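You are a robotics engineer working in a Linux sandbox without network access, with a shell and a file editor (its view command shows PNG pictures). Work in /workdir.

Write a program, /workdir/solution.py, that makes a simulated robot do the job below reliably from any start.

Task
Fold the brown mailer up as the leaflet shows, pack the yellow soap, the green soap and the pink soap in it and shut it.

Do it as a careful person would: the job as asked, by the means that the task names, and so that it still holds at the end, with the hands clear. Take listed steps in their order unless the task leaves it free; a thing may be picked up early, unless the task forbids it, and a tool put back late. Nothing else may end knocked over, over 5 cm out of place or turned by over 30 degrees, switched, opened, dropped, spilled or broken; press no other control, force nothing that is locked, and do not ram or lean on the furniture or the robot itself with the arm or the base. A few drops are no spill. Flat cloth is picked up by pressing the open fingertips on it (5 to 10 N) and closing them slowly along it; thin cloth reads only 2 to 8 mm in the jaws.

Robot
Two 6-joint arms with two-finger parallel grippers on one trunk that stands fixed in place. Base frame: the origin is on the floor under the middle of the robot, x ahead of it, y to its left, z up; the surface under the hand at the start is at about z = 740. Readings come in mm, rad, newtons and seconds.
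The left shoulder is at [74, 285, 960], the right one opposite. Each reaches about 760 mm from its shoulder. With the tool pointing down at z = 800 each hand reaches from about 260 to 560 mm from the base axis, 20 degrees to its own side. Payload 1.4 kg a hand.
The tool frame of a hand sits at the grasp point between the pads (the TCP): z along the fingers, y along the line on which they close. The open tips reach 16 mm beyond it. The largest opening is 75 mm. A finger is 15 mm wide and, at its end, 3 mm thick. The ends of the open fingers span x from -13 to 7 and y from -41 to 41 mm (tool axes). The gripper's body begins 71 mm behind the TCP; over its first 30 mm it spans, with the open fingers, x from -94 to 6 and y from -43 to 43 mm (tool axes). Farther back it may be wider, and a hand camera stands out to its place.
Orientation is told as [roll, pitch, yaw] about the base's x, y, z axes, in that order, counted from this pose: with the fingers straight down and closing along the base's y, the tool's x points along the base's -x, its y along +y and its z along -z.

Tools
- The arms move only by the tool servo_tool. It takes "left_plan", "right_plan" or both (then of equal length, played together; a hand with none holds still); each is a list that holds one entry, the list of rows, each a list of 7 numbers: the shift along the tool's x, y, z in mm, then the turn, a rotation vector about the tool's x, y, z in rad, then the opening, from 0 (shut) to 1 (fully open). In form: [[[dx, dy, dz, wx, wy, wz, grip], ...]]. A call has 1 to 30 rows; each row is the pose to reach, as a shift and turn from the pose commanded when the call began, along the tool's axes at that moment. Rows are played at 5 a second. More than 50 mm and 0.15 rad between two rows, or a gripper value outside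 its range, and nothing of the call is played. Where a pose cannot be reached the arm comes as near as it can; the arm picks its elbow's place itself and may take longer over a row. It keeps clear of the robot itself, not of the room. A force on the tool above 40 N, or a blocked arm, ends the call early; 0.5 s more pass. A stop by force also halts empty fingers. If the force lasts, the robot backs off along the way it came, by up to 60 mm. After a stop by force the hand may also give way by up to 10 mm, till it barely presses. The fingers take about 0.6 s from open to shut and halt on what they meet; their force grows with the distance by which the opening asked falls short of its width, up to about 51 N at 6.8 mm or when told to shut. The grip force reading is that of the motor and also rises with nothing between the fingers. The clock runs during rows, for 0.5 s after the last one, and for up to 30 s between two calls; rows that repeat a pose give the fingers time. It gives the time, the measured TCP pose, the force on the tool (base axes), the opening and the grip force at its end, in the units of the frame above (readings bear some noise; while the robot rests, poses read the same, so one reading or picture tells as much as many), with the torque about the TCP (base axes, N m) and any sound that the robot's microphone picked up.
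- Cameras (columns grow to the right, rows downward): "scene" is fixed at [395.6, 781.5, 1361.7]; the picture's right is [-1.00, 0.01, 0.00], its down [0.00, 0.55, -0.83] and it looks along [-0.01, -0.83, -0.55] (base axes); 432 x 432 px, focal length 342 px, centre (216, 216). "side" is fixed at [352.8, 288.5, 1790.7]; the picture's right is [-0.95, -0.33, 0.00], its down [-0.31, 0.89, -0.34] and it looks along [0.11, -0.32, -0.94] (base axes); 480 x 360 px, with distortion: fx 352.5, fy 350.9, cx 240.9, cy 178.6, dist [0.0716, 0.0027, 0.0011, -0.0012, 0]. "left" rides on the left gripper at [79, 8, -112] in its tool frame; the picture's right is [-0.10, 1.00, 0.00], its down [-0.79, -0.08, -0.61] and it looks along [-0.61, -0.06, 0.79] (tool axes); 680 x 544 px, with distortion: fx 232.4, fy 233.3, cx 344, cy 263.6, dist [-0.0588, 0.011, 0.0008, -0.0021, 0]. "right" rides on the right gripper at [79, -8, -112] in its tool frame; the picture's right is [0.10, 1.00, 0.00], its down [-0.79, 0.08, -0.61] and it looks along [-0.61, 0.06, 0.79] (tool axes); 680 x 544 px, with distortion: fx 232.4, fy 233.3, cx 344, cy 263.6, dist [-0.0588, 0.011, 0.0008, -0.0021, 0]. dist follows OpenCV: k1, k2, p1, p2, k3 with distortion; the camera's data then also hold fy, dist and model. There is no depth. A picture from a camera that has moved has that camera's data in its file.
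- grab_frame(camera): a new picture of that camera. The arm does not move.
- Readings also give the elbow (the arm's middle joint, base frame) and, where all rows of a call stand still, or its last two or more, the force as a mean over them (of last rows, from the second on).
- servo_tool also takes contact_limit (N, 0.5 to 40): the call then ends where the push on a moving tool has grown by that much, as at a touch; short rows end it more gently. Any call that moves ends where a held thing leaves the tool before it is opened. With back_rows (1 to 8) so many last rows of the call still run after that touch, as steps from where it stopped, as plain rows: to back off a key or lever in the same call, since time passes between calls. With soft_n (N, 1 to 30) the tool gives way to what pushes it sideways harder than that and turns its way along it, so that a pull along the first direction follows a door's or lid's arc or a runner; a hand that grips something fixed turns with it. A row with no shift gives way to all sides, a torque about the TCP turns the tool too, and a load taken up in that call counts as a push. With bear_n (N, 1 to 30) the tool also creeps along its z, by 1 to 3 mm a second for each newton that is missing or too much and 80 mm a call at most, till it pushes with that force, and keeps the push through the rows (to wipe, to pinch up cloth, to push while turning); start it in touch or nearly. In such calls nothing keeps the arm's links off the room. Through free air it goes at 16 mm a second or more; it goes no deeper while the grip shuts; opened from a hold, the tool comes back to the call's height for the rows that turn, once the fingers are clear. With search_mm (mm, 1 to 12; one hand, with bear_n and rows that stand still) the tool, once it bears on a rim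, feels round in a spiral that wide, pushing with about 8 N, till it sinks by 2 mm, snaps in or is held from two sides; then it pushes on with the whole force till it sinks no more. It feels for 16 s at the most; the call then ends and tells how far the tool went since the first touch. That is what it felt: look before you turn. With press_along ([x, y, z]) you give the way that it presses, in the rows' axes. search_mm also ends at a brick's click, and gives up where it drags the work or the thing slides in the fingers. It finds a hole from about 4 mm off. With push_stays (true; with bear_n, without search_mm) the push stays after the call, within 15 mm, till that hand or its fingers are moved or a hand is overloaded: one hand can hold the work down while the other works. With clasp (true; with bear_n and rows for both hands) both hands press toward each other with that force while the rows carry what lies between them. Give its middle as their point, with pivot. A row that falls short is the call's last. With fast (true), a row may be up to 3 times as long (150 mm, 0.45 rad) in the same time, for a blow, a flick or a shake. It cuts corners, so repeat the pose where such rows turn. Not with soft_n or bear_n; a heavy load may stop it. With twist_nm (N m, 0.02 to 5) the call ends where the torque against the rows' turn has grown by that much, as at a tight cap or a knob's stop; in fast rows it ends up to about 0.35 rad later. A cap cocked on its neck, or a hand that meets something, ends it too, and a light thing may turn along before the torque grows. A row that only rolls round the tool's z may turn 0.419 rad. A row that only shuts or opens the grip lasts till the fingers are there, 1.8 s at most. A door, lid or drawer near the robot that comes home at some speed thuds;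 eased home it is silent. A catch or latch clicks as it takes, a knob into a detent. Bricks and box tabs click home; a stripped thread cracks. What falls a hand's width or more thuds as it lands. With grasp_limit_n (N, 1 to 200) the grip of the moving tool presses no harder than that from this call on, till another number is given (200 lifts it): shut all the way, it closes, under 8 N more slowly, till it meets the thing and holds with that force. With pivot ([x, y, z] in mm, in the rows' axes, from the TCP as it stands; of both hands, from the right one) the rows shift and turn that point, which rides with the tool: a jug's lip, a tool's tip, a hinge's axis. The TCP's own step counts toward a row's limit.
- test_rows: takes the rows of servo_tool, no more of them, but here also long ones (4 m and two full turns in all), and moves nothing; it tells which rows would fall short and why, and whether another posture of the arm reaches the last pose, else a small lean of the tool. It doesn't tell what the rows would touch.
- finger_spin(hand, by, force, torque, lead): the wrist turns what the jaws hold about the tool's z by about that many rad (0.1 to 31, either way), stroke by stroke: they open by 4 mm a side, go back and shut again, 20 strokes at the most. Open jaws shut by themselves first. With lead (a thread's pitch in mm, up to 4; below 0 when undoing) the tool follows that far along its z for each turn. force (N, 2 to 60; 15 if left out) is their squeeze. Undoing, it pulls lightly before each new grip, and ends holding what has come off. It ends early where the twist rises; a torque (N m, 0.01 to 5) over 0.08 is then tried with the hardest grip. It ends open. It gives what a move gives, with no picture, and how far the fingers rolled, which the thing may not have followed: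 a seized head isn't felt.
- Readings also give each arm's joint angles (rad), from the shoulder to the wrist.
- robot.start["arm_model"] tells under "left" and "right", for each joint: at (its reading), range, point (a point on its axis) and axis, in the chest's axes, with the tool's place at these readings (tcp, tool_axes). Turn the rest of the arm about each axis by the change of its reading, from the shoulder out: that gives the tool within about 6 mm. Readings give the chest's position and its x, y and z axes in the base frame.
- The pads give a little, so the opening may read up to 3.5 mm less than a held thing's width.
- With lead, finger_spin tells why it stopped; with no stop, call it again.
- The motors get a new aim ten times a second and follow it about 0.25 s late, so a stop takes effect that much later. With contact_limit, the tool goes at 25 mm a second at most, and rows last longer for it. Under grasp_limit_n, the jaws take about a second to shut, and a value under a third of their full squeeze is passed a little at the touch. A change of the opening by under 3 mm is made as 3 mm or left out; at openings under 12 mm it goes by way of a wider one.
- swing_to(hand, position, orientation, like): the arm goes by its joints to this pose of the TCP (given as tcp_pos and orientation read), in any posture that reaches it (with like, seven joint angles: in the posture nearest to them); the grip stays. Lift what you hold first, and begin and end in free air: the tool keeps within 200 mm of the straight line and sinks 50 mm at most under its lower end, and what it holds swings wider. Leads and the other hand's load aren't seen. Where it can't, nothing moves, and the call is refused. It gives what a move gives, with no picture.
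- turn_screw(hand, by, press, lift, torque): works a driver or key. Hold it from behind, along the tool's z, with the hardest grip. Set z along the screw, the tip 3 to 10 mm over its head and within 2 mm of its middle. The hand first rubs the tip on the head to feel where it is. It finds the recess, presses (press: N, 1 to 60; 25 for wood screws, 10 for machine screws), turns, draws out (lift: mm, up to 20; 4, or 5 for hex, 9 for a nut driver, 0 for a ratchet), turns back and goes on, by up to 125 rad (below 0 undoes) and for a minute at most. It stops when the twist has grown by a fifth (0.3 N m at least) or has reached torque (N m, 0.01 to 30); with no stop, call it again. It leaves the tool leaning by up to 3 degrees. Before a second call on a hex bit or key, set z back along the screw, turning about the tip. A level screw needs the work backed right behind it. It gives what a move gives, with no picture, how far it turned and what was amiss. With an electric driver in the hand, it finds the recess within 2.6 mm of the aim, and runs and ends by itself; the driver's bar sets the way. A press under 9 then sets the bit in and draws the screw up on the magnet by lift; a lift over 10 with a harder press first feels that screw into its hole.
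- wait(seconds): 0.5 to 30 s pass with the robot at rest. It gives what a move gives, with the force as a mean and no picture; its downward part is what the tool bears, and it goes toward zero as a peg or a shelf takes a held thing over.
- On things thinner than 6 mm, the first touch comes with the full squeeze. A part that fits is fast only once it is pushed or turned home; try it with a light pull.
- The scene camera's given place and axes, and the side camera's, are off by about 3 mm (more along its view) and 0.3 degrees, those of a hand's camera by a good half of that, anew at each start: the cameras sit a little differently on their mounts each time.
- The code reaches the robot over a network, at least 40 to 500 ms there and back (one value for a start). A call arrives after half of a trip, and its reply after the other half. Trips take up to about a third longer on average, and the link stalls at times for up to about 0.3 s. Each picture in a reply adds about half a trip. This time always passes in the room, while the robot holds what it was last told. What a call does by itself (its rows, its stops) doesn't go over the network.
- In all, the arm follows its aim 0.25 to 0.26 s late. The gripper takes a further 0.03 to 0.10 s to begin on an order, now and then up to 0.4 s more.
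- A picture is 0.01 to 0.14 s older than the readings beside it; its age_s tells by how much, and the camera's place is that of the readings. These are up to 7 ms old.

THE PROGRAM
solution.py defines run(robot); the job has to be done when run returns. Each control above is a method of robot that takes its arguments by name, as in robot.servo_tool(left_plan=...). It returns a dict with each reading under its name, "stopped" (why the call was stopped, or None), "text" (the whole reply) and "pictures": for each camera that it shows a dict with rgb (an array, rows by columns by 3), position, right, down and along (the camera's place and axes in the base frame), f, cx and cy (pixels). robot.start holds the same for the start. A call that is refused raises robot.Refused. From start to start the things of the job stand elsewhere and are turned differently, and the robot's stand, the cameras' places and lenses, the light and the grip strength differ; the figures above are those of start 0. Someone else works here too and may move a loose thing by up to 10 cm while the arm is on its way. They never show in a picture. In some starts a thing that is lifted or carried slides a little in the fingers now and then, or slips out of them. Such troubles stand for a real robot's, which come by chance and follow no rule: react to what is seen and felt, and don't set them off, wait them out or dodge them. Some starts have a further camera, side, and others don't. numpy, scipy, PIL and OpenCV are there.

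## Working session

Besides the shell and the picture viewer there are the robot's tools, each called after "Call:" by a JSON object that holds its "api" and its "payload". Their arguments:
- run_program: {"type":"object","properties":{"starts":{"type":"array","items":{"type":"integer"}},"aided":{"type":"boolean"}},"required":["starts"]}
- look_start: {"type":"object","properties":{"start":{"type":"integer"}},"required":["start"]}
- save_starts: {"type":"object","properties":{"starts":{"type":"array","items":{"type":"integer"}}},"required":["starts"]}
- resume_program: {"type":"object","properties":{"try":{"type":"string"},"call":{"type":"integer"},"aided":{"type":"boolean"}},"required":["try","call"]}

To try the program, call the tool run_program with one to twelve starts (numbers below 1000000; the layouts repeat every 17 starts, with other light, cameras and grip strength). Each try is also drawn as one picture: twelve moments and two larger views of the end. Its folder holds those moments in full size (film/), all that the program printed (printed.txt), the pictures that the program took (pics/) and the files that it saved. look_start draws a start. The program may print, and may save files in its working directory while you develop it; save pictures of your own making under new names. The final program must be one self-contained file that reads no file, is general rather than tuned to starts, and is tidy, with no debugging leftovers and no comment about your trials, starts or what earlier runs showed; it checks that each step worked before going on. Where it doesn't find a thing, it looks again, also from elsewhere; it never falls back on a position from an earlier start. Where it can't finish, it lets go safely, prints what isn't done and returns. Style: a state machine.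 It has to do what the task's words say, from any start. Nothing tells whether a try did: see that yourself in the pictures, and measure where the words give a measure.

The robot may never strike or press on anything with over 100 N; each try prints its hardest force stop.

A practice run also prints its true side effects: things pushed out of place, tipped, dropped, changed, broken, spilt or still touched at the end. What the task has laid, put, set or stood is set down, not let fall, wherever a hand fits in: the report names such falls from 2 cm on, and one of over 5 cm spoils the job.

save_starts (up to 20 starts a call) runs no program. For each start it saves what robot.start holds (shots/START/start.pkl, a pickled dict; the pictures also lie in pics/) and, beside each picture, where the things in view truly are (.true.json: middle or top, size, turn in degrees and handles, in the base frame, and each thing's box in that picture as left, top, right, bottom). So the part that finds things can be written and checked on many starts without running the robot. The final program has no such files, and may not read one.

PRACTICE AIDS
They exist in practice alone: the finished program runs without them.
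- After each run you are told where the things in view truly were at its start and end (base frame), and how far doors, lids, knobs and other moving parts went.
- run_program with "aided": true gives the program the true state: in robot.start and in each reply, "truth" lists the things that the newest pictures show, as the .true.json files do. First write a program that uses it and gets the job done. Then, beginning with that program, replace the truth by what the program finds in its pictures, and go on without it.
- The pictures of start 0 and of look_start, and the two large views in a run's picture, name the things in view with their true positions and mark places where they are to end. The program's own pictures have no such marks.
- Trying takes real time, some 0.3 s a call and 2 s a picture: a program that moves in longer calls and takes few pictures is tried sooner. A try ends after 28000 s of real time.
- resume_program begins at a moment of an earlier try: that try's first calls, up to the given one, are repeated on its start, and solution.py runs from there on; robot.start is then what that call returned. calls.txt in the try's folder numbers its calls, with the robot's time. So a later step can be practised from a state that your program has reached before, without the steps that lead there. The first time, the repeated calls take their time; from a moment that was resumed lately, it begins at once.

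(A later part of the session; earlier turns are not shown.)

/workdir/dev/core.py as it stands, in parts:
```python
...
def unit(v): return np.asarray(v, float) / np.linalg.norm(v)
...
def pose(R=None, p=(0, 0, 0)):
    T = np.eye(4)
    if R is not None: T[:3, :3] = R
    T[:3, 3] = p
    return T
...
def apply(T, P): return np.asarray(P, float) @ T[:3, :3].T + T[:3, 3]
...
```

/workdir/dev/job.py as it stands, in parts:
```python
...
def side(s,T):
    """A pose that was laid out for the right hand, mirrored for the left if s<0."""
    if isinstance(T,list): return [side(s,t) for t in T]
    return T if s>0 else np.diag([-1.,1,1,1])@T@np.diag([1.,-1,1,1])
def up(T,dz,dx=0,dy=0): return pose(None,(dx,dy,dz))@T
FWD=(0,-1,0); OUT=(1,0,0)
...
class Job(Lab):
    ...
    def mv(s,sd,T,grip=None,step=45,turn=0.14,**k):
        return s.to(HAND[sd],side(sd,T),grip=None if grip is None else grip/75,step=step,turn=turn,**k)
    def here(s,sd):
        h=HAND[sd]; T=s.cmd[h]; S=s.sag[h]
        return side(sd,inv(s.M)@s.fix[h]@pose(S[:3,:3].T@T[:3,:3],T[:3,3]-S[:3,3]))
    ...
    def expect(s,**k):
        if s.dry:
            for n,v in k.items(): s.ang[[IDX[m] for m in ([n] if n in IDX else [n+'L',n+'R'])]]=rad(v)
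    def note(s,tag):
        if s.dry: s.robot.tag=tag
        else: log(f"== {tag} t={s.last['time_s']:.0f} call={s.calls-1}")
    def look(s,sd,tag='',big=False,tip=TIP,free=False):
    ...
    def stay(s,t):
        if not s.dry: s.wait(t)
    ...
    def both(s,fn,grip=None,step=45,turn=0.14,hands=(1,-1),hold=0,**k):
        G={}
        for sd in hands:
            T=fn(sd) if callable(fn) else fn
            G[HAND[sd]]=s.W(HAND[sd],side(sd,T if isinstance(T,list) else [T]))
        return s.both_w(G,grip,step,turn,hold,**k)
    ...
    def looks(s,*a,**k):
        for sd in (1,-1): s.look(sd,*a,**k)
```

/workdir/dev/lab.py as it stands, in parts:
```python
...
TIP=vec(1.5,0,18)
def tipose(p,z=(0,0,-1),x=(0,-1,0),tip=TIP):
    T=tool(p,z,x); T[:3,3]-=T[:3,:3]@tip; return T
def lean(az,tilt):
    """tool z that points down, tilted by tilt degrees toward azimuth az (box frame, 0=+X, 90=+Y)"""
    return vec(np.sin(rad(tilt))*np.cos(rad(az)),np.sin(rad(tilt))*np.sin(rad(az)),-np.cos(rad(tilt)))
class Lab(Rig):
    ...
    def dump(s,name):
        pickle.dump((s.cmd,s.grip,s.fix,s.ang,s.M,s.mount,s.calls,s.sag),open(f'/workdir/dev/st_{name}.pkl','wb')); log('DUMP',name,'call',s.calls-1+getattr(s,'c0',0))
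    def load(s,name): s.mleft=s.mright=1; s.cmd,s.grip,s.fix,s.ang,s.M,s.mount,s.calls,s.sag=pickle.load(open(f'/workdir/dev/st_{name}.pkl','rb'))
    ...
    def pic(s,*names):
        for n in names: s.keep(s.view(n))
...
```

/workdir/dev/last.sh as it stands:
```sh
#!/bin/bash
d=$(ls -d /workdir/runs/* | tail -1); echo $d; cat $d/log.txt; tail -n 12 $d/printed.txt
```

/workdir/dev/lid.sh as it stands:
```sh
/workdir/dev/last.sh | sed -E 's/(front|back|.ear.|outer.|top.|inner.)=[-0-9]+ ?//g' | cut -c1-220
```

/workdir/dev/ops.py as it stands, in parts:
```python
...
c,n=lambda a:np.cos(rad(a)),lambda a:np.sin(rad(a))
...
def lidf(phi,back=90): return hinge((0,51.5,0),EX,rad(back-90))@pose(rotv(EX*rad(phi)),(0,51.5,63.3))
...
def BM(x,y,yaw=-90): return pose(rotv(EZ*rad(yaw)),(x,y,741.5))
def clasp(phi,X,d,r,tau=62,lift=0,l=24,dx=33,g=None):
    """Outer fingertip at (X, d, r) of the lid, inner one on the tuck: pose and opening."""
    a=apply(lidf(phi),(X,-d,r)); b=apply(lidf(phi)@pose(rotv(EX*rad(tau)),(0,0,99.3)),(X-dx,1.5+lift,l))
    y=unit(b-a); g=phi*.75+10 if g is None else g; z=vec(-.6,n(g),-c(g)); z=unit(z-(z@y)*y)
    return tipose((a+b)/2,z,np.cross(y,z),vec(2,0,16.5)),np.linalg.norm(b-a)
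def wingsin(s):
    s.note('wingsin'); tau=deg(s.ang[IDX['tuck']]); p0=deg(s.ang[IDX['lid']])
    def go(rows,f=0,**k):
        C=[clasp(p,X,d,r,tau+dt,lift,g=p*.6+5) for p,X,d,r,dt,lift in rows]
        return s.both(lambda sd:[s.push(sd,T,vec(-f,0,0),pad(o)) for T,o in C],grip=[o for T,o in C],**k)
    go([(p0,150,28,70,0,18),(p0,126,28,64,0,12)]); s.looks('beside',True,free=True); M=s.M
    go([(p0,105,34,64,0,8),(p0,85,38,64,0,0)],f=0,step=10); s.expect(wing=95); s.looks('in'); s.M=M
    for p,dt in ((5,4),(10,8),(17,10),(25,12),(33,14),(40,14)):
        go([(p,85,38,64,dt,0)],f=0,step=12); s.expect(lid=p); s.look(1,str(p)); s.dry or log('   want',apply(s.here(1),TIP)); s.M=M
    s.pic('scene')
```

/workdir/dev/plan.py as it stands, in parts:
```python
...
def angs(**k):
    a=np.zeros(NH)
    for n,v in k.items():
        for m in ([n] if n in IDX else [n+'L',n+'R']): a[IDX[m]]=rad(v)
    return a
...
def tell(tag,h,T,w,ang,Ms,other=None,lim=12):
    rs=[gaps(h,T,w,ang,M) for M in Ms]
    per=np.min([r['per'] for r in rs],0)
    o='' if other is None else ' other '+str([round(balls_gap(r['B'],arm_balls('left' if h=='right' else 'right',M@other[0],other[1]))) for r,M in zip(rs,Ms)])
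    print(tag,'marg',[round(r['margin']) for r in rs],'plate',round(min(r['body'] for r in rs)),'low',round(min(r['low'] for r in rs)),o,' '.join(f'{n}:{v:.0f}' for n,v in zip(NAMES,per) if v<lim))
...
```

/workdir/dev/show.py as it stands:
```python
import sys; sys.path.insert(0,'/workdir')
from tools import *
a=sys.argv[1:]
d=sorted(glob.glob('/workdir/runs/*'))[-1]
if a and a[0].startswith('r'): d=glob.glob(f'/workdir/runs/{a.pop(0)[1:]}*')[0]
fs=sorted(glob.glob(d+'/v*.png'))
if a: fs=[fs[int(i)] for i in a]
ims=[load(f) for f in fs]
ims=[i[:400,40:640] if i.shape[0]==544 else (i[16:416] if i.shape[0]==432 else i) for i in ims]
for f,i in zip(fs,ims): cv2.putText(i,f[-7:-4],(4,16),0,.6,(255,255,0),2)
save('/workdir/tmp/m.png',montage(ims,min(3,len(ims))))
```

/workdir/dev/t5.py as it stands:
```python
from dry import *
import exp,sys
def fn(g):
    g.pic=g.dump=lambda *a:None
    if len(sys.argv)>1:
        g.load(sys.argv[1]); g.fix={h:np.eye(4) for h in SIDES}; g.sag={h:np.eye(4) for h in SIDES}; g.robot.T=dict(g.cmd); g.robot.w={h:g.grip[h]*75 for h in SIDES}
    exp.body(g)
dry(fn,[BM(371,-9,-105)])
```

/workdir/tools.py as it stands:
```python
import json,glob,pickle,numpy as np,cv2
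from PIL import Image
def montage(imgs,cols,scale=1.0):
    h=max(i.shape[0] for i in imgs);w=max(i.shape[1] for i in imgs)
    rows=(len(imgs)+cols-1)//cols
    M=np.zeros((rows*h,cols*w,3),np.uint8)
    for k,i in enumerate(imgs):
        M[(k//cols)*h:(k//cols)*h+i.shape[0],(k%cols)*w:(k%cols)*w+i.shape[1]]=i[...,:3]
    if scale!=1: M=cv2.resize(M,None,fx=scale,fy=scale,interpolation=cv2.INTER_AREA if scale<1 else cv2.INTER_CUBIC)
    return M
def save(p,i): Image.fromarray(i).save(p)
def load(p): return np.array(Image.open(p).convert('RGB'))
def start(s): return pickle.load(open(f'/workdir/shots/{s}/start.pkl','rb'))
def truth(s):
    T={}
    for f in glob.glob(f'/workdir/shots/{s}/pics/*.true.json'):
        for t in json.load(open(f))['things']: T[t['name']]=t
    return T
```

```bash
cd /workdir; dev/lid.sh; python3 dev/show.py 2 4 5 6 7 9
```

```text
/workdir/runs/071_start0
== wingsin t=430 call=335
v00 beside r [113.2  27.  163.5] F [ 0.6 -0.8  1.1] w70 hit0.54 d 11.0 sag [6.4 4.2 1.4] box(418,-47,741,-85) tuck=59 wingL=63 wingR=62 
v01 beside l [114.3  28.5 157.4] F [-0.9 -3.5  0.9] w70 hit0.47 d 5.2 sag [1.7 0.3 2.6] box(418,-47,741,-85) tuck=59 wingL=63 wingR=62 
v02 in r [ 67.1  20.9 152.6] F [ 2.1  3.7 -0.9] w63 hit0.55 d 1.3 box(419,-45,741,-85) lid=1 tuck=63 wingL=107 wingR=101 
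v03 in l [ 61.2  24.7 152.8] F [-2.5 -3.5  0.9] w61 hit0.62 d 4.7 box(419,-45,741,-85) lid=1 tuck=63 wingL=107 wingR=101 
v04 5 r [ 66.6  13.2 147. ] F [ 2.8  4.  -0.7] w60 hit0.50 d 1.5 box(419,-45,741,-85) lid=6 tuck=68 wingL=101 wingR=101 
   want [ 68.8  14.2 145.9]
v05 10 r [ 69.4   5.1 145.2] F [ 0.4  3.3 -0.4] w60 hit0.55 d 3.1 box(419,-45,741,-85) lid=9 tuck=70 wingL=101 wingR=99 
   want [ 71.3   5.3 145. ]
v06 17 r [ 69.3  -2.4 138.5] F [2.3 4.  1.3] w58 hit0.55 d 1.5 box(419,-45,741,-85) lid=14 tuck=80 wingL=100 wingR=101 
   want [ 71.   -2.7 136.7]
v07 25 r [ 67.1 -13.2 131.1] F [3.3 3.5 1.8] w58 hit0.56 d 0.8 box(419,-45,741,-85) lid=20 tuck=82 wingL=99 wingR=105 
   want [ 69.7 -13.1 127.6]
v08 33 r [ 67.  -24.  121.4] F [3.8 2.5 1.8] w58 hit0.53 d 1.8 box(419,-45,741,-85) lid=28 tuck=82 wingL=99 wingR=106 
   want [ 69.5 -22.  117.6]
v09 40 r [ 64.  -28.1 113.4] F [2.1 2.4 2.6] w58 hit0.58 d 3.3 box(419,-45,741,-85) lid=32 tuck=83 wingL=100 wingR=107 
   want [ 67.5 -24.4 108.1]
DUMP s call 354
```

View /workdir/tmp/m.png

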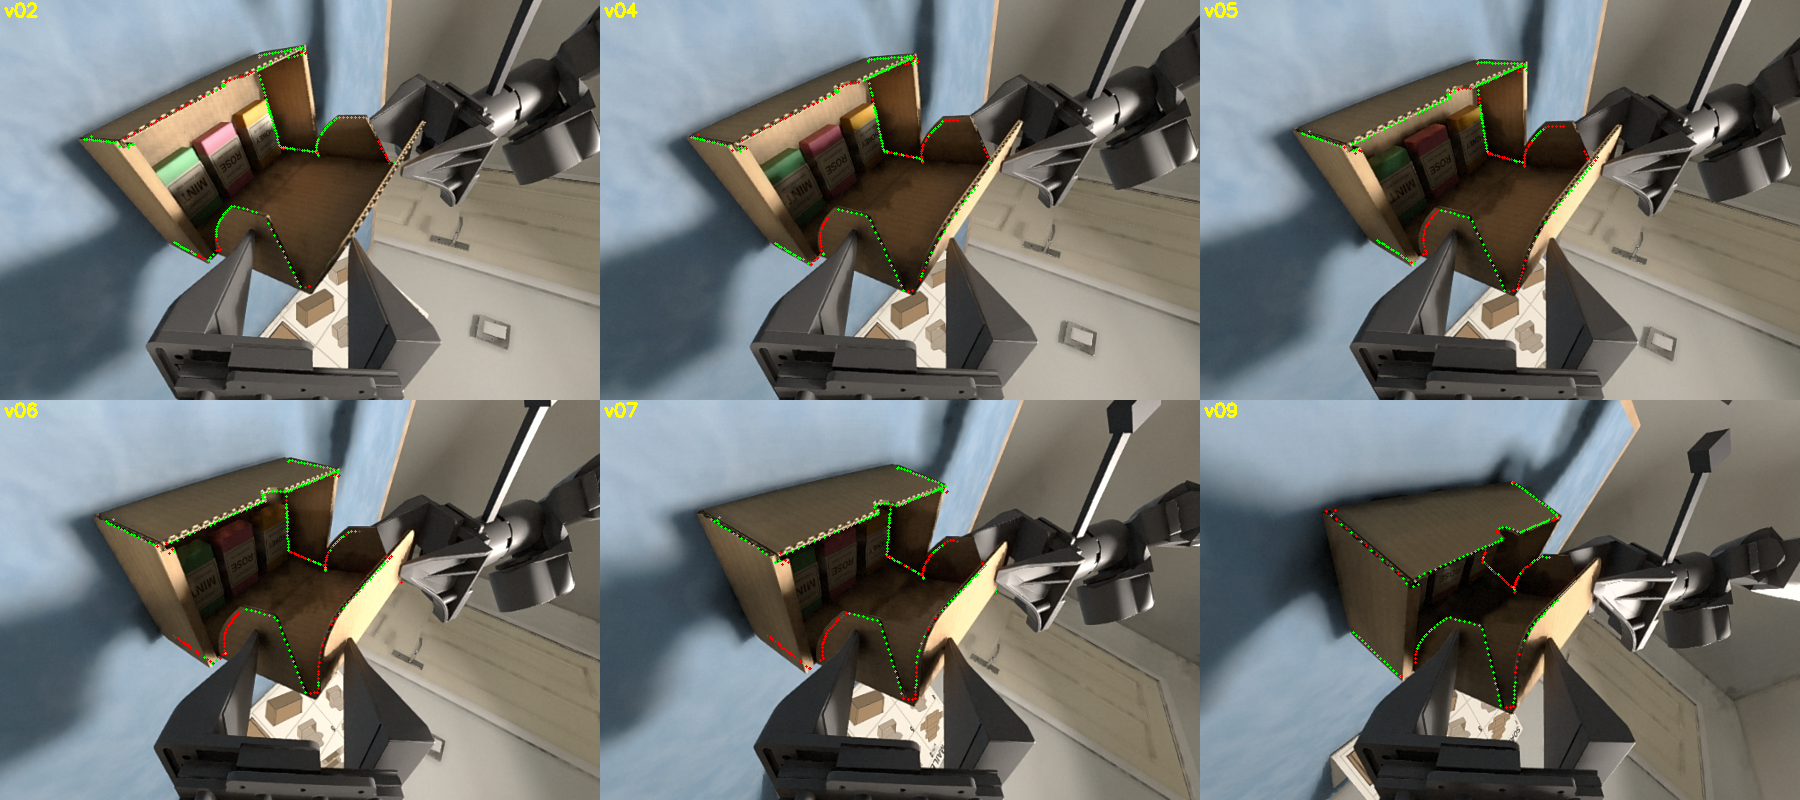

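```bash
cd /workdir/dev; python3 - <<'EOF'
t=open('ops.py').read()
t=t[:t.index('def wingsin')]+'''def wingsin(s):
    s.note('wingsin'); tau=deg(s.ang[IDX['tuck']]); p0=deg(s.ang[IDX['lid']])
    def go(rows,f=0,**k):
        C=[clasp(p,X,d,r,tau+dt,lift,l=15,g=p*.6+5) for p,X,d,r,dt,lift in rows]
        return s.both([T for T,o in C],grip=[o for T,o in C],**k)
    go([(p0,150,26,70,0,18),(p0,124,26,64,0,12)]); s.looks('beside',True,free=True); M=s.M
    go([(p0,105,30,64,0,10),(p0,87,33,64,0,6)],step=10); s.expect(wing=95); s.looks('in',free=True); s.M=M
    go([(p,86,32,r,dt,lift) for p,r,dt,lift in ((p0+2,62,4,-2),(12,61,10,-4),(25,61,14,-5),(40,62,16,-5))],step=12); s.expect(lid=40); s.looks('40'); s.M=M
    go([(52,87,24,70,16,-5),(62,88,18,74,16,-5)],step=12); s.expect(lid=60); s.looks('60'); s.stay(2); s.M=M
    go([(52,105,21,76,5,8),(38,135,20,85,0,25)],step=20); s.expect(lid=35,wing=88); s.looks('off',free=True); s.pic('scene')
def span(front,rear,k=15,x=5):
    """Fingertips at (forward, up) from the lid's hinge: pose and opening."""
    A,B=(vec(x,51.5-p[0],63.3+p[1]) for p in (front,rear)); y=unit(B-A)
    z=-np.cross(EX,y)*c(k)-EX*n(k)
    return tipose((A+B)/2,z,np.cross(y,z),vec(5,0,16.5)),np.linalg.norm(A-B)
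def tuckin(s,sd=1):
    s.note('tuckin')
    def go(rows,**k):
        C=[span(a,b) for a,b in rows]
        return s.both([T for T,o in C],grip=[o for T,o in C],hands=(sd,),**k)
    s.mv(-sd,tipose([220,-20,170],lean(180,20),FWD))
    s.mv(sd,[up(span((95,100),(23,100))[0],25,70)],grip=72); go([((95,96),(23,96))]); s.look(sd,'above',True,free=True); M=s.M
    for a,b in (((99,60),(27,60)),((103,42),(31,42)),((104,28),(32,26)),((96,25),(33,23)),((88,23),(33,22)),((86,19),(33,17)),((89,17),(33,12))):
        go([(a,b)],step=10,contact_limit=20); s.look(sd,str(a+b)); s.dry or log('   want',apply(s.here(1),TIP)); s.M=M
    s.pic('scene')
'''
open('ops.py','w').write(t)
EOF
cat > exp.py <<'EOF'
from ops import *
def body(s):
    wingsin(s); s.dump('s'); tuckin(s); s.dump('t')
def run(robot):
    s=Job(robot); s.load('r'); body(s)
EOF
python3 t5.py r
```

```text
2 wingsin lr wingL:-1 wingR:-1
3 wingsin lr tuck:-6
4 wingsin lr tuck:-8
9 tuckin r tuck:-1
10 tuckin r tuck:-7
11 tuckin r lid:-1 tuck:-12
12 tuckin r lid:-3 tuck:-12 wingR:3
13 tuckin r lid:-4 tuck:-11 wingR:1
14 tuckin r lid:-7 tuck:-12 wingR:-3
15 tuckin r lid:-6 tuck:-12 wingR:-7
time 25.7 calls 15
```

Call:
{"api": "resume_program", "payload": {"try": "070_start0", "call": 335, "aided": true}}

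```text
start 0: the program ran to its end; ended at 469 s after 36 calls; force stops 0; side effects: order box lid is still touched; order box flap is still touched; picture: runs/072_start0/film.png
truly, at the start (base frame, mm): brown mailer middle [371.0, -9.0, 741.0], turned -105.0 degrees; yellow soap middle [337.0, 270.0, 748.0], turned -115.0 degrees; brown mailer inside top [375.0, -10.0, 743.0], turned -105.0 degrees; green soap middle [333.0, -352.0, 748.0], turned -125.0 degrees; pink soap middle [510.0, -338.0, 748.0], turned -106.0 degrees; brown mailer right inner wall middle [320.0, -201.0, 741.0], turned to -0.0 degrees (shut 90.0, open 0.0); brown mailer right wall top middle [329.0, -168.0, 741.0], turned to -0.0 degrees (shut 90.0, open 0.0); brown mailer right outer wall middle [338.0, -134.0, 741.0], turned to -0.0 degrees (shut 90.0, open 0.0); brown mailer right back ear middle [420.0, -143.0, 741.0], turned to 0.0 degrees (shut 90.0, open 0.0); brown mailer front wall middle [291.0, 12.0, 741.0], turned to 0.0 degrees (shut 90.0, open 0.0); brown mailer right front ear middle [262.0, -102.0, 741.0], turned to -0.0 degrees (shut 90.0, open 0.0); brown mailer left front ear middle [322.0, 126.0, 741.0], turned to -0.0 degrees (shut 90.0, open 0.0); brown mailer right lid wing middle [502.0, -157.0, 741.0], turned to 0.0 degrees (shut 90.0, open 0.0); brown mailer left outer wall middle [404.0, 117.0, 741.0], turned to -0.0 degrees (shut 90.0, open 0.0); brown mailer back wall middle [452.0, -30.0, 741.0], turned to -0.0 degrees (shut 90.0, open 0.0); brown mailer left wall top middle [413.0, 151.0, 741.0], turned to -0.0 degrees (shut 90.0, open 0.0)
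truly, at the end (base frame, mm): brown mailer middle [451.0, -44.0, 759.0], turned -84.0 degrees; yellow soap middle [465.0, 15.0, 762.0], turned -84.0 degrees; brown mailer inside top [455.0, -44.0, 759.0], turned -84.0 degrees; green soap middle [476.0, -97.0, 762.0], turned -84.0 degrees; pink soap middle [471.0, -44.0, 762.0], turned -84.0 degrees; brown mailer lid middle [520.0, -37.0, 850.0], turned to 23.1 degrees (shut 90.0, open 0.0); brown mailer tuck flap middle [491.0, -40.0, 896.0], turned to 95.2 degrees (shut 90.0, open 0.0); brown mailer right lid wing middle [508.0, -135.0, 849.0], turned to 67.2 degrees (shut 90.0, open 0.0); brown mailer back wall middle [510.0, -38.0, 771.0], turned to 88.8 degrees (shut 90.0, open 0.0); brown mailer right wall top middle [482.0, -137.0, 818.0], turned to 95.0 degrees (shut 90.0, open 0.0); brown mailer front wall middle [413.0, -48.0, 806.0], turned to 89.5 degrees (shut 90.0, open 0.0); brown mailer left lid wing middle [489.0, 55.0, 849.0], turned to 69.5 degrees (shut 90.0, open 0.0); brown mailer right inner wall middle [471.0, -134.0, 789.0], turned to 84.3 degrees (shut 90.0, open 0.0); brown mailer left wall top middle [463.0, 53.0, 818.0], turned to 91.0 degrees (shut 90.0, open 0.0); brown mailer right outer wall middle [471.0, -141.0, 789.0], turned to 89.6 degrees (shut 90.0, open 0.0); brown mailer left inner wall middle [453.0, 48.0, 789.0], turned to 88.3 degrees (shut 90.0, open 0.0)
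truly, parts that move: brown mailer right inner wall turns from 90 (shut) to 0 (open) degrees: -0 at the start, -0 to 98.2 on the way, 84.3 at the end; brown mailer right wall top turns from 90 (shut) to 0 (open) degrees: -0 at the start, -0 to 95 on the way, 95 at the end; brown mailer right outer wall turns from 90 (shut) to 0 (open) degrees: -0 at the start, -0 to 89.6 on the way, 89.6 at the end; brown mailer right back ear turns from 90 (shut) to 0 (open) degrees: 0 at the start, 0 to 89.5 on the way, 89.5 at the end; brown mailer front wall turns from 90 (shut) to 0 (open) degrees: 0 at the start, 0 to 89.5 on the way, 89.5 at the end; brown mailer right front ear turns from 90 (shut) to 0 (open) degrees: -0 at the start, -0 to 89.5 on the way, 89.5 at the end; brown mailer left front ear turns from 90 (shut) to 0 (open) degrees: -0 at the start, -0 to 89.5 on the way, 89.5 at the end; brown mailer right lid wing turns from 90 (shut) to 0 (open) degrees: 0 at the start, 0 to 104 on the way, 67.2 at the end
```

```bash
cd /workdir; dev/lid.sh; python3 dev/show.py 6 8 11 14 16 18
```

```text
/workdir/runs/072_start0
== wingsin t=430 call=335
v00 beside r [111.9  29.4 160.7] F [ 0.6 -0.1  0.5] w67 hit0.61 d 11.7 sag [8.3 5.  2.6] box(418,-47,741,-85) tuck=59 wingL=63 wingR=62 
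v01 beside l [112.   33.3 154.5] F [-0.6 -3.6  0.6] w67 hit0.55 d 7.5 sag [ 3.4 -1.   4.8] box(418,-47,741,-85) tuck=59 wingL=63 wingR=62 
v02 in r [ 68.8  30.5 150.2] F [ 1.4  2.3 -2.3] w64 hit0.61 d 0.6 sag [8.6 3.9 3.9] box(418,-47,741,-85) tuck=59 wingL=102 wingR=100 
v03 in l [ 65.6  32.3 153.1] F [-3.  -4.3  0.7] w64 hit0.66 d 3.5 sag [ 2.5  1.4 -0.2] box(418,-47,741,-85) tuck=59 wingL=102 wingR=100 
v04 40 r [ 66.2 -31.5 113.4] F [ 2.2  1.7 -0.6] w53 hit0.61 d 1.1 box(426,-45,741,-85) lid=42 tuck=76 wingL=101 wingR=104 
v05 40 l [ 66.6 -30.1 111.1] F [0.2 1.9 0.8] w53 hit0.56 d 4.1 box(427,-45,741,-85) lid=41 tuck=75 wingL=101 wingR=104 
v06 60 r [ 65.3 -55.8  88.4] F [-0.2  2.7 -0.6] w42 hit0.52 d 3.8 box(432,-46,741,-85) tuck=87 wingL=88 wingR=88 
v07 60 l [ 65.5 -54.9  86.5] F [ 1.8  2.4 -0.6] w42 hit0.52 d 4.7 box(433,-46,741,-85) tuck=88 wingL=88 wingR=88 
v08 off r [114.  -50.4 142.4] F [-0.9 -3.2  0.9] w60 hit0.59 d 1.4 sag [4.1 3.1 1.7] box(448,-47,741,-83) lid=24 tuck=61 wingL=82 wingR=84 
v09 off l [125.3 -46.5 136.7] F [-0.8 -1.9 -1.3] w60 hit0.59 d 6.3 sag [-1.9  0.8  2.3] box(448,-47,741,-83) lid=24 tuck=61 wingL=82 wingR=84 
DUMP s call 352
== tuckin t=448 call=352
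v11 above r [  1.2 -14.5 162. ] F [-0.8 -0.2  0.6] w72 hit0.70 d 6.4 sag [10.   2.7 -0.1] box(448,-47,741,-83) lid=24 tuck=61 wingL=82 wingR=84 
v12 (99, 60, 27, 60) r [  7.8  -9.5 123. ] F [-0.1 -0.6  2.4] w72 hit0.87 d 1.7 box(448,-47,741,-83) lid=23 tuck=61 wingL=82 wingR=83 
   want [  8.  -11.2 122.6]
v13 (103, 42, 31, 42) r [  7.6  -0.4 106.7] F [0.3 0.3 4.7] w72 hit0.90 d 2.8 box(447,-47,741,-83) lid=20 tuck=62 wingL=79 wingR=80 
   want [  9.7 -11.8 102.5]
v14 (104, 28, 32, 26) r [ 6.3  1.9 97.9] F [ 3.2 -2.4 15.9] w73 hit0.80 d 0.8 box(447,-47,742,-83) lid=18 tuck=73 wingL=76 wingR=79 
   want [  7.5 -15.2  88.2]
v15 (96, 25, 33, 23) r [ 6.8  4.9 94.6] F [ 3.  -3.3 21. ] w65 hit0.84 d 5.6 box(447,-46,744,-84) tilt=2 lid=16 tuck=80 wingL=70 wingR=68 
   want [ 10.1 -17.4  81.7]
v16 (88, 23, 33, 22) r [ 9.3 15.2 88.9] F [ 1.3 -0.6 23.5] w57 hit0.85 d 4.4 box(448,-45,750,-84) tilt=9 lid=18 tuck=88 wingL=66 wingR=67 
   want [ 11.4 -13.1  75.5]
v17 (86, 19, 33, 17) r [ 8.5 26.  80.7] F [ 4.6 -0.7 23.4] w54 hit0.00 d 0.0 box(449,-44,756,-84) tilt=16 lid=22 tuck=93 wingL=68 wingR=67 
   want [11.  -9.3 64.4]
v18 (89, 17, 33, 12) r [ 7.3 31.9 76.7] F [ 3.1  2.5 24.3] w57 hit0.00 d 0.0 box(451,-44,759,-84) tilt=20 lid=23 tuck=95 wingL=69 wingR=67 
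   want [ 10.8 -12.9  58. ]
DUMP t call 371
```

View /workdir/tmp/m.png

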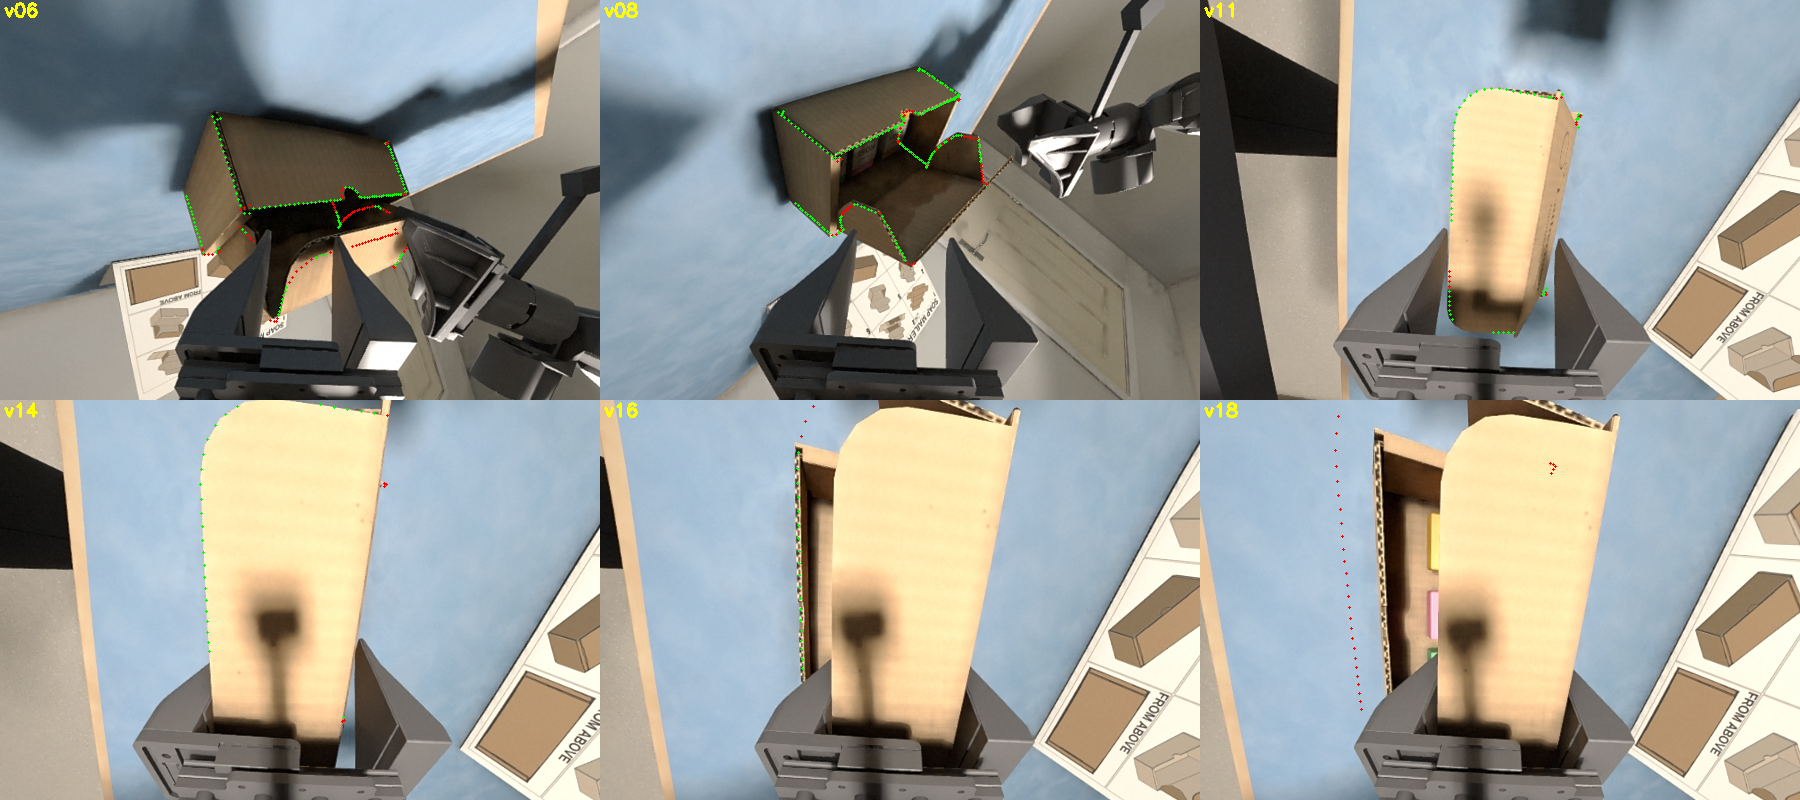

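```bash
cd /workdir/dev; python3 - <<'EOF'
t=open('ops.py').read()
t=t[:t.index('def wingsin')]+'''def clasp(phi,X,d,r,back=0,rb=86,dx=32,g=None):
    """Outer fingertip at (X, d, r) of the lid, inner one behind the lid: pose and opening."""
    a=apply(lidf(phi),(X,-d,r)); b=apply(lidf(phi),(min(X,92)-dx,5+back,rb))
    y=unit(b-a); g=phi*.4 if g is None else g; z=vec(-.7,n(g),-c(g)); z=unit(z-(z@y)*y)
    return tipose((a+b)/2,z,np.cross(y,z),vec(2,0,16.5)),np.linalg.norm(b-a)
def wingsin(s):
    s.note('wingsin'); p0=deg(s.ang[IDX['lid']])
    def go(rows,off=(0,0,0),**k):
        C=[clasp(*r) for r in rows]
        return s.both([pose(None,off)@T for T,o in C],grip=[o for T,o in C],**k)
    go([(p0,87,32,64,16)],(55,0,35)); go([(p0,87,32,64,16)],(36,0,0)); s.looks('beside',True,free=True); M=s.M
    go([(p0,87,32,64,12)],step=10); s.expect(wing=95); s.looks('in',free=True); s.M=M
    go([(p,86,32,r,0,r+22) for p,r in ((p0+1,64),(12,62),(25,61),(42,62))],step=12); s.expect(lid=42); s.looks('42'); s.M=M
    go([(55,90,22,70,0,84),(65,100,12,72,-1,84),(76,108,0,74,-2,84)],step=12); s.expect(lid=75); s.looks('75'); s.stay(2); s.M=M
    go([(60,108,0,74,0,84),(40,108,0,74,5,84)],step=20); go([(40,108,0,74,5,84)],(40,0,40)); s.expect(lid=40,wing=88); s.looks('off',free=True); s.pic('scene')
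def span(front,rear,k=15,x=5):
    """Fingertips at (forward, up) from the lid's hinge: pose and opening."""
    A,B=(vec(x,51.5-p[0],63.3+p[1]) for p in (front,rear)); y=unit(B-A)
    z=-np.cross(EX,y)*c(k)-EX*n(k)
    return tipose((A+B)/2,z,np.cross(y,z),vec(5,0,16.5)),np.linalg.norm(A-B)
def tuckin(s,sd=1):
    s.note('tuckin'); phi,tau=deg(s.ang[[IDX['lid'],IDX['tuck']]]); fe=99.3*n(phi)+59*n(phi+tau)+5; h0=(fe-74)/np.tan(rad(phi))+3
    def go(rows,**k):
        C=[span(a,b) for a,b in rows]
        return s.both([T for T,o in C],grip=[o for T,o in C],hands=(sd,),**k)
    s.mv(-sd,tipose([220,-20,170],lean(180,20),FWD))
    s.mv(sd,[up(span((fe,105),(fe-74,105))[0],20,70)],grip=74); go([((fe,100),(fe-74,100))]); s.look(sd,'above',True,free=True); M=s.M
    for a,b in (((fe,h0),(fe-74,h0)),((fe/2+47,h0/2+12),(fe/2-25,h0/2+12)),((93,22),(24,22)),((92,14),(23,14)),((94,10),(24,8)),((112,22),(42,8)),((140,20),(72,-3))):
        go([(a,b)],step=10,contact_limit=25); s.look(sd,str(np.round(a+b))); s.dry or log('   want',apply(s.here(1),TIP)); s.M=M
    s.stay(3); go([((140,60),(72,45))]); s.look(sd,'off'); s.stay(10); s.look(sd,'later'); s.pic('scene')
'''
open('ops.py','w').write(t)
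EOF
cat > t15.py <<'EOF'
from plan import *
from ops import *
Ms=[BM(412,0),BM(430,0),BM(390,0)]
box=dict(front=90,back=90,fear=90,bear=90,outer=90,top=90,inner=90)
for r,w,off in (((0,87,32,64,16),62,(55,0,35)),((0,87,32,64,16),62,(36,0,0)),((0,87,32,64,12),95,(0,0,0)),((1,86,32,64,0,86),95,(0,0,0)),((25,86,32,61,0,83),95,(0,0,0)),((42,86,32,62,0,84),95,(0,0,0)),((55,90,22,70,0,84),88,(0,0,0)),((65,100,12,72,-1,84),88,(0,0,0)),((76,108,0,74,-2,84),88,(0,0,0)),((40,108,0,74,5,84),88,(0,0,0))):
    T,o=clasp(*r); T=pose(None,off)@T; tell(f'{r} o{o:.0f} z{T[:3,2].round(2)} x{T[:3,0].round(2)}','right',T,o,angs(wing=w,lid=r[0],tuck=60,**box),Ms,(side(-1,T),o),lim=10)
EOF
python3 t15.py
```

```text
(0, 87, 32, 64, 16) o66 z[-0.6 -0.  -0.8] x[-0.7 -0.6  0.5] marg [28, 25, 31] plate 250 low 172  other [211, 211, 211] 
(0, 87, 32, 64, 16) o66 z[-0.6 -0.  -0.8] x[-0.7 -0.6  0.5] marg [36, 33, 40] plate 246 low 137  other [173, 173, 173] wingR:8
(0, 87, 32, 64, 12) o63 z[-0.6 -0.  -0.8] x[-0.6 -0.6  0.5] marg [39, 36, 43] plate 244 low 137  other [100, 100, 100] lid:9 wingR:-0
(1, 86, 32, 64, 0, 86) o54 z[-0.6  0.  -0.8] x[-0.6 -0.7  0.4] marg [41, 37, 44] plate 226 low 138  other [98, 98, 98] lid:0 tuck:1 wingR:-1
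(25, 86, 32, 61, 0, 83) o54 z[-0.7  0.2 -0.7] x[-0.5 -0.9  0.2] marg [52, 52, 52] plate 147 low 118  other [100, 100, 100] lid:1 tuck:3 wingR:-0
(42, 86, 32, 62, 0, 84) o54 z[-0.7  0.3 -0.6] x[-0.4 -0.9 -0. ] marg [49, 49, 44] plate 101 low 102  other [100, 100, 100] lid:0 tuck:4 wingR:0
(55, 90, 22, 70, 0, 84) o44 z[-0.6  0.3 -0.7] x[-0.3 -0.9 -0.2] marg [48, 53, 43] plate 85 low 101  other [106, 106, 106] lid:0 tuck:6 wingR:0
(65, 100, 12, 72, -1, 84) o45 z[-0.4  0.4 -0.8] x[-0.1 -0.9 -0.4] marg [50, 54, 45] plate 74 low 103  other [105, 105, 105] lid:-1 tuck:8 wingR:8
(76, 108, 0, 74, -2, 84) o49 z[-0.2  0.5 -0.8] x[ 0.1 -0.8 -0.6] marg [48, 51, 43] plate 57 low 103  other [70, 70, 70] lid:-1 tuck:7
(40, 108, 0, 74, 5, 84) o50 z[-0.3  0.2 -0.9] x[-0.1 -1.  -0.2] marg [49, 47, 51] plate 136 low 145  other [88, 88, 88] lid:3
```

```bash
cd /workdir/dev; sed -i 's/g=phi\*.4 if g is None/g=phi*.5-8 if g is None/' ops.py; python3 t5.py r
```

```text
1 wingsin lr marg:[-53]
3 wingsin lr wingL:3 wingR:3
4 wingsin lr lid:-5 tuck:-7 wingL:-1 wingR:-1
5 wingsin lr lid:-4 tuck:-8
10 tuckin r marg:[8]
11 tuckin r marg:[8]
12 tuckin r tuck:-4
13 tuckin r lid:1 tuck:-12
14 tuckin r lid:-2 tuck:-12 wingR:0
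15 tuckin r lid:-2 tuck:-12 wingR:-2
16 tuckin r lid:-7 tuck:-12 wingR:-3
17 tuckin r lid:-12 tuck:-10 wingR:-11
18 tuckin r lid:-7 tuck:-2
time 29.6 calls 18
```

Call:
{"api": "resume_program", "payload": {"try": "070_start0", "call": 335, "aided": true}}

```text
start 0: the program ran to its end; ended at 497 s after 43 calls; force stops 0; side effects: order box flap is still touched; picture: runs/073_start0/film.png
truly, at the start (base frame, mm): brown mailer middle [371.0, -9.0, 741.0], turned -105.0 degrees; yellow soap middle [337.0, 270.0, 748.0], turned -115.0 degrees; brown mailer inside top [375.0, -10.0, 743.0], turned -105.0 degrees; green soap middle [333.0, -352.0, 748.0], turned -125.0 degrees; pink soap middle [510.0, -338.0, 748.0], turned -106.0 degrees; brown mailer right inner wall middle [320.0, -201.0, 741.0], turned to -0.0 degrees (shut 90.0, open 0.0); brown mailer right wall top middle [329.0, -168.0, 741.0], turned to -0.0 degrees (shut 90.0, open 0.0); brown mailer right outer wall middle [338.0, -134.0, 741.0], turned to -0.0 degrees (shut 90.0, open 0.0); brown mailer right back ear middle [420.0, -143.0, 741.0], turned to 0.0 degrees (shut 90.0, open 0.0); brown mailer front wall middle [291.0, 12.0, 741.0], turned to 0.0 degrees (shut 90.0, open 0.0); brown mailer right front ear middle [262.0, -102.0, 741.0], turned to -0.0 degrees (shut 90.0, open 0.0); brown mailer left front ear middle [322.0, 126.0, 741.0], turned to -0.0 degrees (shut 90.0, open 0.0); brown mailer right lid wing middle [502.0, -157.0, 741.0], turned to 0.0 degrees (shut 90.0, open 0.0); brown mailer left outer wall middle [404.0, 117.0, 741.0], turned to -0.0 degrees (shut 90.0, open 0.0); brown mailer back wall middle [452.0, -30.0, 741.0], turned to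 -0.0 degrees (shut 90.0, open 0.0); brown mailer left wall top middle [413.0, 151.0, 741.0], turned to -0.0 degrees (shut 90.0, open 0.0)
truly, at the end (base frame, mm): brown mailer middle [217.0, -23.0, 776.0], turned -90.0 degrees; yellow soap middle [237.0, 35.0, 771.0], turned -90.0 degrees; brown mailer inside top [221.0, -23.0, 774.0], turned -90.0 degrees; green soap middle [237.0, -77.0, 771.0], turned -90.0 degrees; pink soap middle [237.0, -24.0, 771.0], turned -90.0 degrees; brown mailer lid middle [333.0, -23.0, 824.0], turned to -0.5 degrees (shut 90.0, open 0.0); brown mailer tuck flap middle [358.0, -23.0, 887.0], turned to 60.9 degrees (shut 90.0, open 0.0); brown mailer right lid wing middle [319.0, -124.0, 836.0], turned to 53.4 degrees (shut 90.0, open 0.0); brown mailer left front ear middle [216.0, 72.0, 817.0], turned to 89.5 degrees (shut 90.0, open 0.0); brown mailer left wall top middle [260.0, 72.0, 823.0], turned to 80.3 degrees (shut 90.0, open 0.0); brown mailer right wall top middle [260.0, -118.0, 823.0], turned to 81.1 degrees (shut 90.0, open 0.0); brown mailer back wall middle [277.0, -23.0, 764.0], turned to 89.3 degrees (shut 90.0, open 0.0); brown mailer front wall middle [200.0, -23.0, 833.0], turned to 89.5 degrees (shut 90.0, open 0.0); brown mailer left inner wall middle [240.0, 69.0, 800.0], turned to 98.9 degrees (shut 90.0, open 0.0); brown mailer left outer wall middle [239.0, 76.0, 799.0], turned to 89.6 degrees (shut 90.0, open 0.0); brown mailer left lid wing middle [318.0, 75.0, 838.0], turned to 62.9 degrees (shut 90.0, open 0.0)
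truly, parts that move: brown mailer right inner wall turns from 90 (shut) to 0 (open) degrees: -0 at the start, -0 to 98.2 on the way, 98.2 at the end; brown mailer right wall top turns from 90 (shut) to 0 (open) degrees: -0 at the start, -0 to 81.1 on the way, 81.1 at the end; brown mailer right outer wall turns from 90 (shut) to 0 (open) degrees: -0 at the start, -0 to 89.6 on the way, 89.6 at the end; brown mailer right back ear turns from 90 (shut) to 0 (open) degrees: 0 at the start, 0 to 0 on the way, 0 at the end; brown mailer front wall turns from 90 (shut) to 0 (open) degrees: 0 at the start, 0 to 89.5 on the way, 89.5 at the end; brown mailer right front ear turns from 90 (shut) to 0 (open) degrees: -0 at the start, -0 to 89.5 on the way, 89.5 at the end; brown mailer left front ear turns from 90 (shut) to 0 (open) degrees: -0 at the start, -0 to 89.5 on the way, 89.5 at the end; brown mailer right lid wing turns from 90 (shut) to 0 (open) degrees: 0 at the start, 0 to 62.4 on the way, 53.4 at the end
```

```bash
cd /workdir; dev/lid.sh; python3 dev/show.py 2 4 6 11 13 15 18 20 21
```

```text
/workdir/runs/073_start0
== wingsin t=430 call=335
   > right hand out of reach, approached as far as the arm can: row 4 (row 4: joint 6 at its end (1 is at the shoulder); short by 3.0 mm and 0.07 rad)
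   > right hand out of reach, approached as far as the arm can: row 1 (row 1: joint 6 at its end (1 is at the shoulder); short by 5.0 mm and 0.14 rad)
v00 beside r [ 94.8  -8.3 203.8] F [-0.3 -2.9  0.8] w66 hit0.55 d 2.9 sag [0. 0. 0.] box(418,-47,741,-85) tuck=59 wingL=63 wingR=62 
v01 beside l [118.3  -3.5 170.9] F [-3.1 -3.2 -0.9] w66 hit0.38 d 2.0 sag [ 55.7   4.3 -34.6] box(418,-47,741,-85) tuck=59 wingL=63 wingR=62 
  unreachable left 0 [520.5  39.  857.8]
   > right hand out of reach, approached as far as the arm can: row 1 (row 1: joint 6 at its end (1 is at the shoulder); short by 4.0 mm and 0.122 rad)
v02 in r [ 94.2  -5.7 205.5] F [1.  1.1 1.7] w66 hit0.55 d 1.7 sag [0. 0. 0.] box(418,-47,741,-85) tuck=59 wingL=63 wingR=62 
v03 in l [112.5   1.1 169.9] F [-2.3 -3.3  0. ] w66 hit0.39 d 2.8 sag [114.7 -26.9 -68.8] box(418,-47,741,-85) tuck=59 wingL=63 wingR=62 
   > right hand out of reach, approached as far as the arm can: row 1 (row 1: joint 6 at its end (1 is at the shoulder); short by 4.0 mm and 0.122 rad)
v04 42 r [ 92.6  -5.  206.1] F [-0.3  0.2 -3.3] w62 hit0.54 d 0.5 box(418,-47,741,-85) tuck=59 wingL=63 wingR=62 
v05 42 l [109.8  -1.3 167.9] F [-0.3 -0.8 -0.4] w63 hit0.42 d 1.6 box(418,-47,741,-85) tuck=59 wingL=63 wingR=62 
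  unreachable left 0 [513.7   2.1 786.3]
  unreachable left 1 [507.6   3.5 780.7]
  unreachable left 2 [500.7   1.9 772.4]
v06 75 r [ 88.4 -28.4  86.7] F [-1.7  3.4 -0.7] w50 hit0.43 d 3.9 box(418,-38,742,-85) lid=-2 tuck=56 wingL=63 wingR=53 
v07 75 l [ 89.5  13.8 192.1] F [-4.2 -2.  -0.7] w50 hit0.46 d 4.4 box(418,-38,742,-85) lid=-2 tuck=56 wingL=63 wingR=53 
  unreachable left 0 [512.9   7.  794.8]
  unreachable left 1 [536.5  12.3 816.8]
  unreachable left 0 [533.6  63.9 864.4]
v08 off r [119.6   8.3 173.4] F [ 0.4  0.2 -1.6] w50 hit0.58 d 3.9 sag [-4.7 -2.6  2.1] box(419,-38,741,-85) lid=-1 tuck=55 wingL=63 wingR=53 
v09 off l [155.3 -85.5 179.9] F [2.3 2.2 0.2] w50 hit0.51 d 3.5 sag [212.6 -39.1 -69.6] box(419,-38,741,-85) lid=-1 tuck=55 wingL=63 wingR=53 
DUMP s call 354
== tuckin t=451 call=354
v11 above r [ 11.4  25.7 169.2] F [ 0.9 -5.2 -0.9] w74 hit0.66 d 4.9 sag [ 6.8 -0.1 -1.5] box(419,-38,741,-85) lid=-1 tuck=55 wingL=63 wingR=53 
  unreachable right 0 [ 487.1  -67.9 2263.5]
   > right hand out of reach, approached as far as the arm can: row 10 (row 10: joint 4 at its end (1 is at the shoulder); short by 11.0 mm and 0.0 rad)
v12 [  51. 1445.  -23. 1445.] r [  8.9  30.5 259.1] F [ 1.8 -7.8 -3.4] w74 hit0.68 d 1.7 box(419,-38,741,-85) lid=-1 tuck=55 wingL=63 wingR=53 
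   want [  8.1  23.3 260.5]
  unreachable right 0 [ 453.9  -62.6 1554. ]
   > right hand out of reach, approached as far as the arm can: row 1 (row 1: joint 4 at its end (1 is at the shoulder); short by 7.0 mm and 0.0 rad)
v13 [ 73. 734.   1. 734.] r [  8.6  29.6 261.6] F [ 1.4 -5.1 -2.3] w74 hit0.66 d 0.4 box(419,-38,741,-85) lid=-1 tuck=55 wingL=63 wingR=53 
   want [  7.8  22.4 262.9]
   > stopped in row 19 (right hand): the held thing left the tool; the commanded pose is now the measured one
v14 [93 22 24 22] r [ 21.1 112.5  52.9] F [ 0.1 -0.   0.5] w69 hit0.05 d 0.1 box(315,-27,774,-89) tilt=40 lid=-1 tuck=77 wingL=63 wingR=53 
   want [ 20.8 105.3  54.2]
v15 [92 14 23 14] r [ 21.1 117.   41.4] F [ 0.9 -0.1  3.2] w69 hit0.10 d 0.7 box(309,-27,777,-89) tilt=45 lid=-1 tuck=81 wingL=63 wingR=53 
   want [ 21.8 103.7  39.5]
v16 [94 10 24  8] r [ 23.9 119.1  33.2] F [ 0.9 -3.5  2.9] w69 hit0.17 d 1.6 box(304,-25,779,-89) tilt=49 tuck=82 wingL=63 wingR=53 
   want [ 24.7 106.3  32.5]
v17 [112  22  42   8] r [ 24.6 114.7  37.6] F [ 1.  -3.2  2.1] w72 hit0.18 d 1.1 box(293,-24,780,-89) tilt=49 tuck=74 wingL=63 wingR=53 
   want [ 25.8 100.2  38.6]
v18 [140  20  72  -3] r [ 23.2 115.3  26.8] F [-0.6 -1.1  1.6] w72 hit0.18 d 0.5 box(264,-24,783,-91) tilt=55 tuck=72 wingL=63 wingR=53 
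   want [ 24.6 101.4  28.1]
  unreachable right 0 [220.6 -31.3 917.5]
   > right hand out of reach, approached as far as the arm can: row 2 (row 2: joint 6 at its end (1 is at the shoulder); short by 13.0 mm and 0.017 rad)
v19 off r [21.5 96.3 62.2] F [-2.2  3.7 -0.4] w72 hit0.17 d 7.4 box(217,-23,776,-90) tilt=42 tuck=61 wingL=63 wingR=53 
v20 later r [20.8 94.  63.1] F [-1.2  2.8 -0.6] w72 hit0.18 d 2.1 box(217,-23,776,-90) tilt=42 tuck=61 wingL=63 wingR=53 
DUMP t call 378
```

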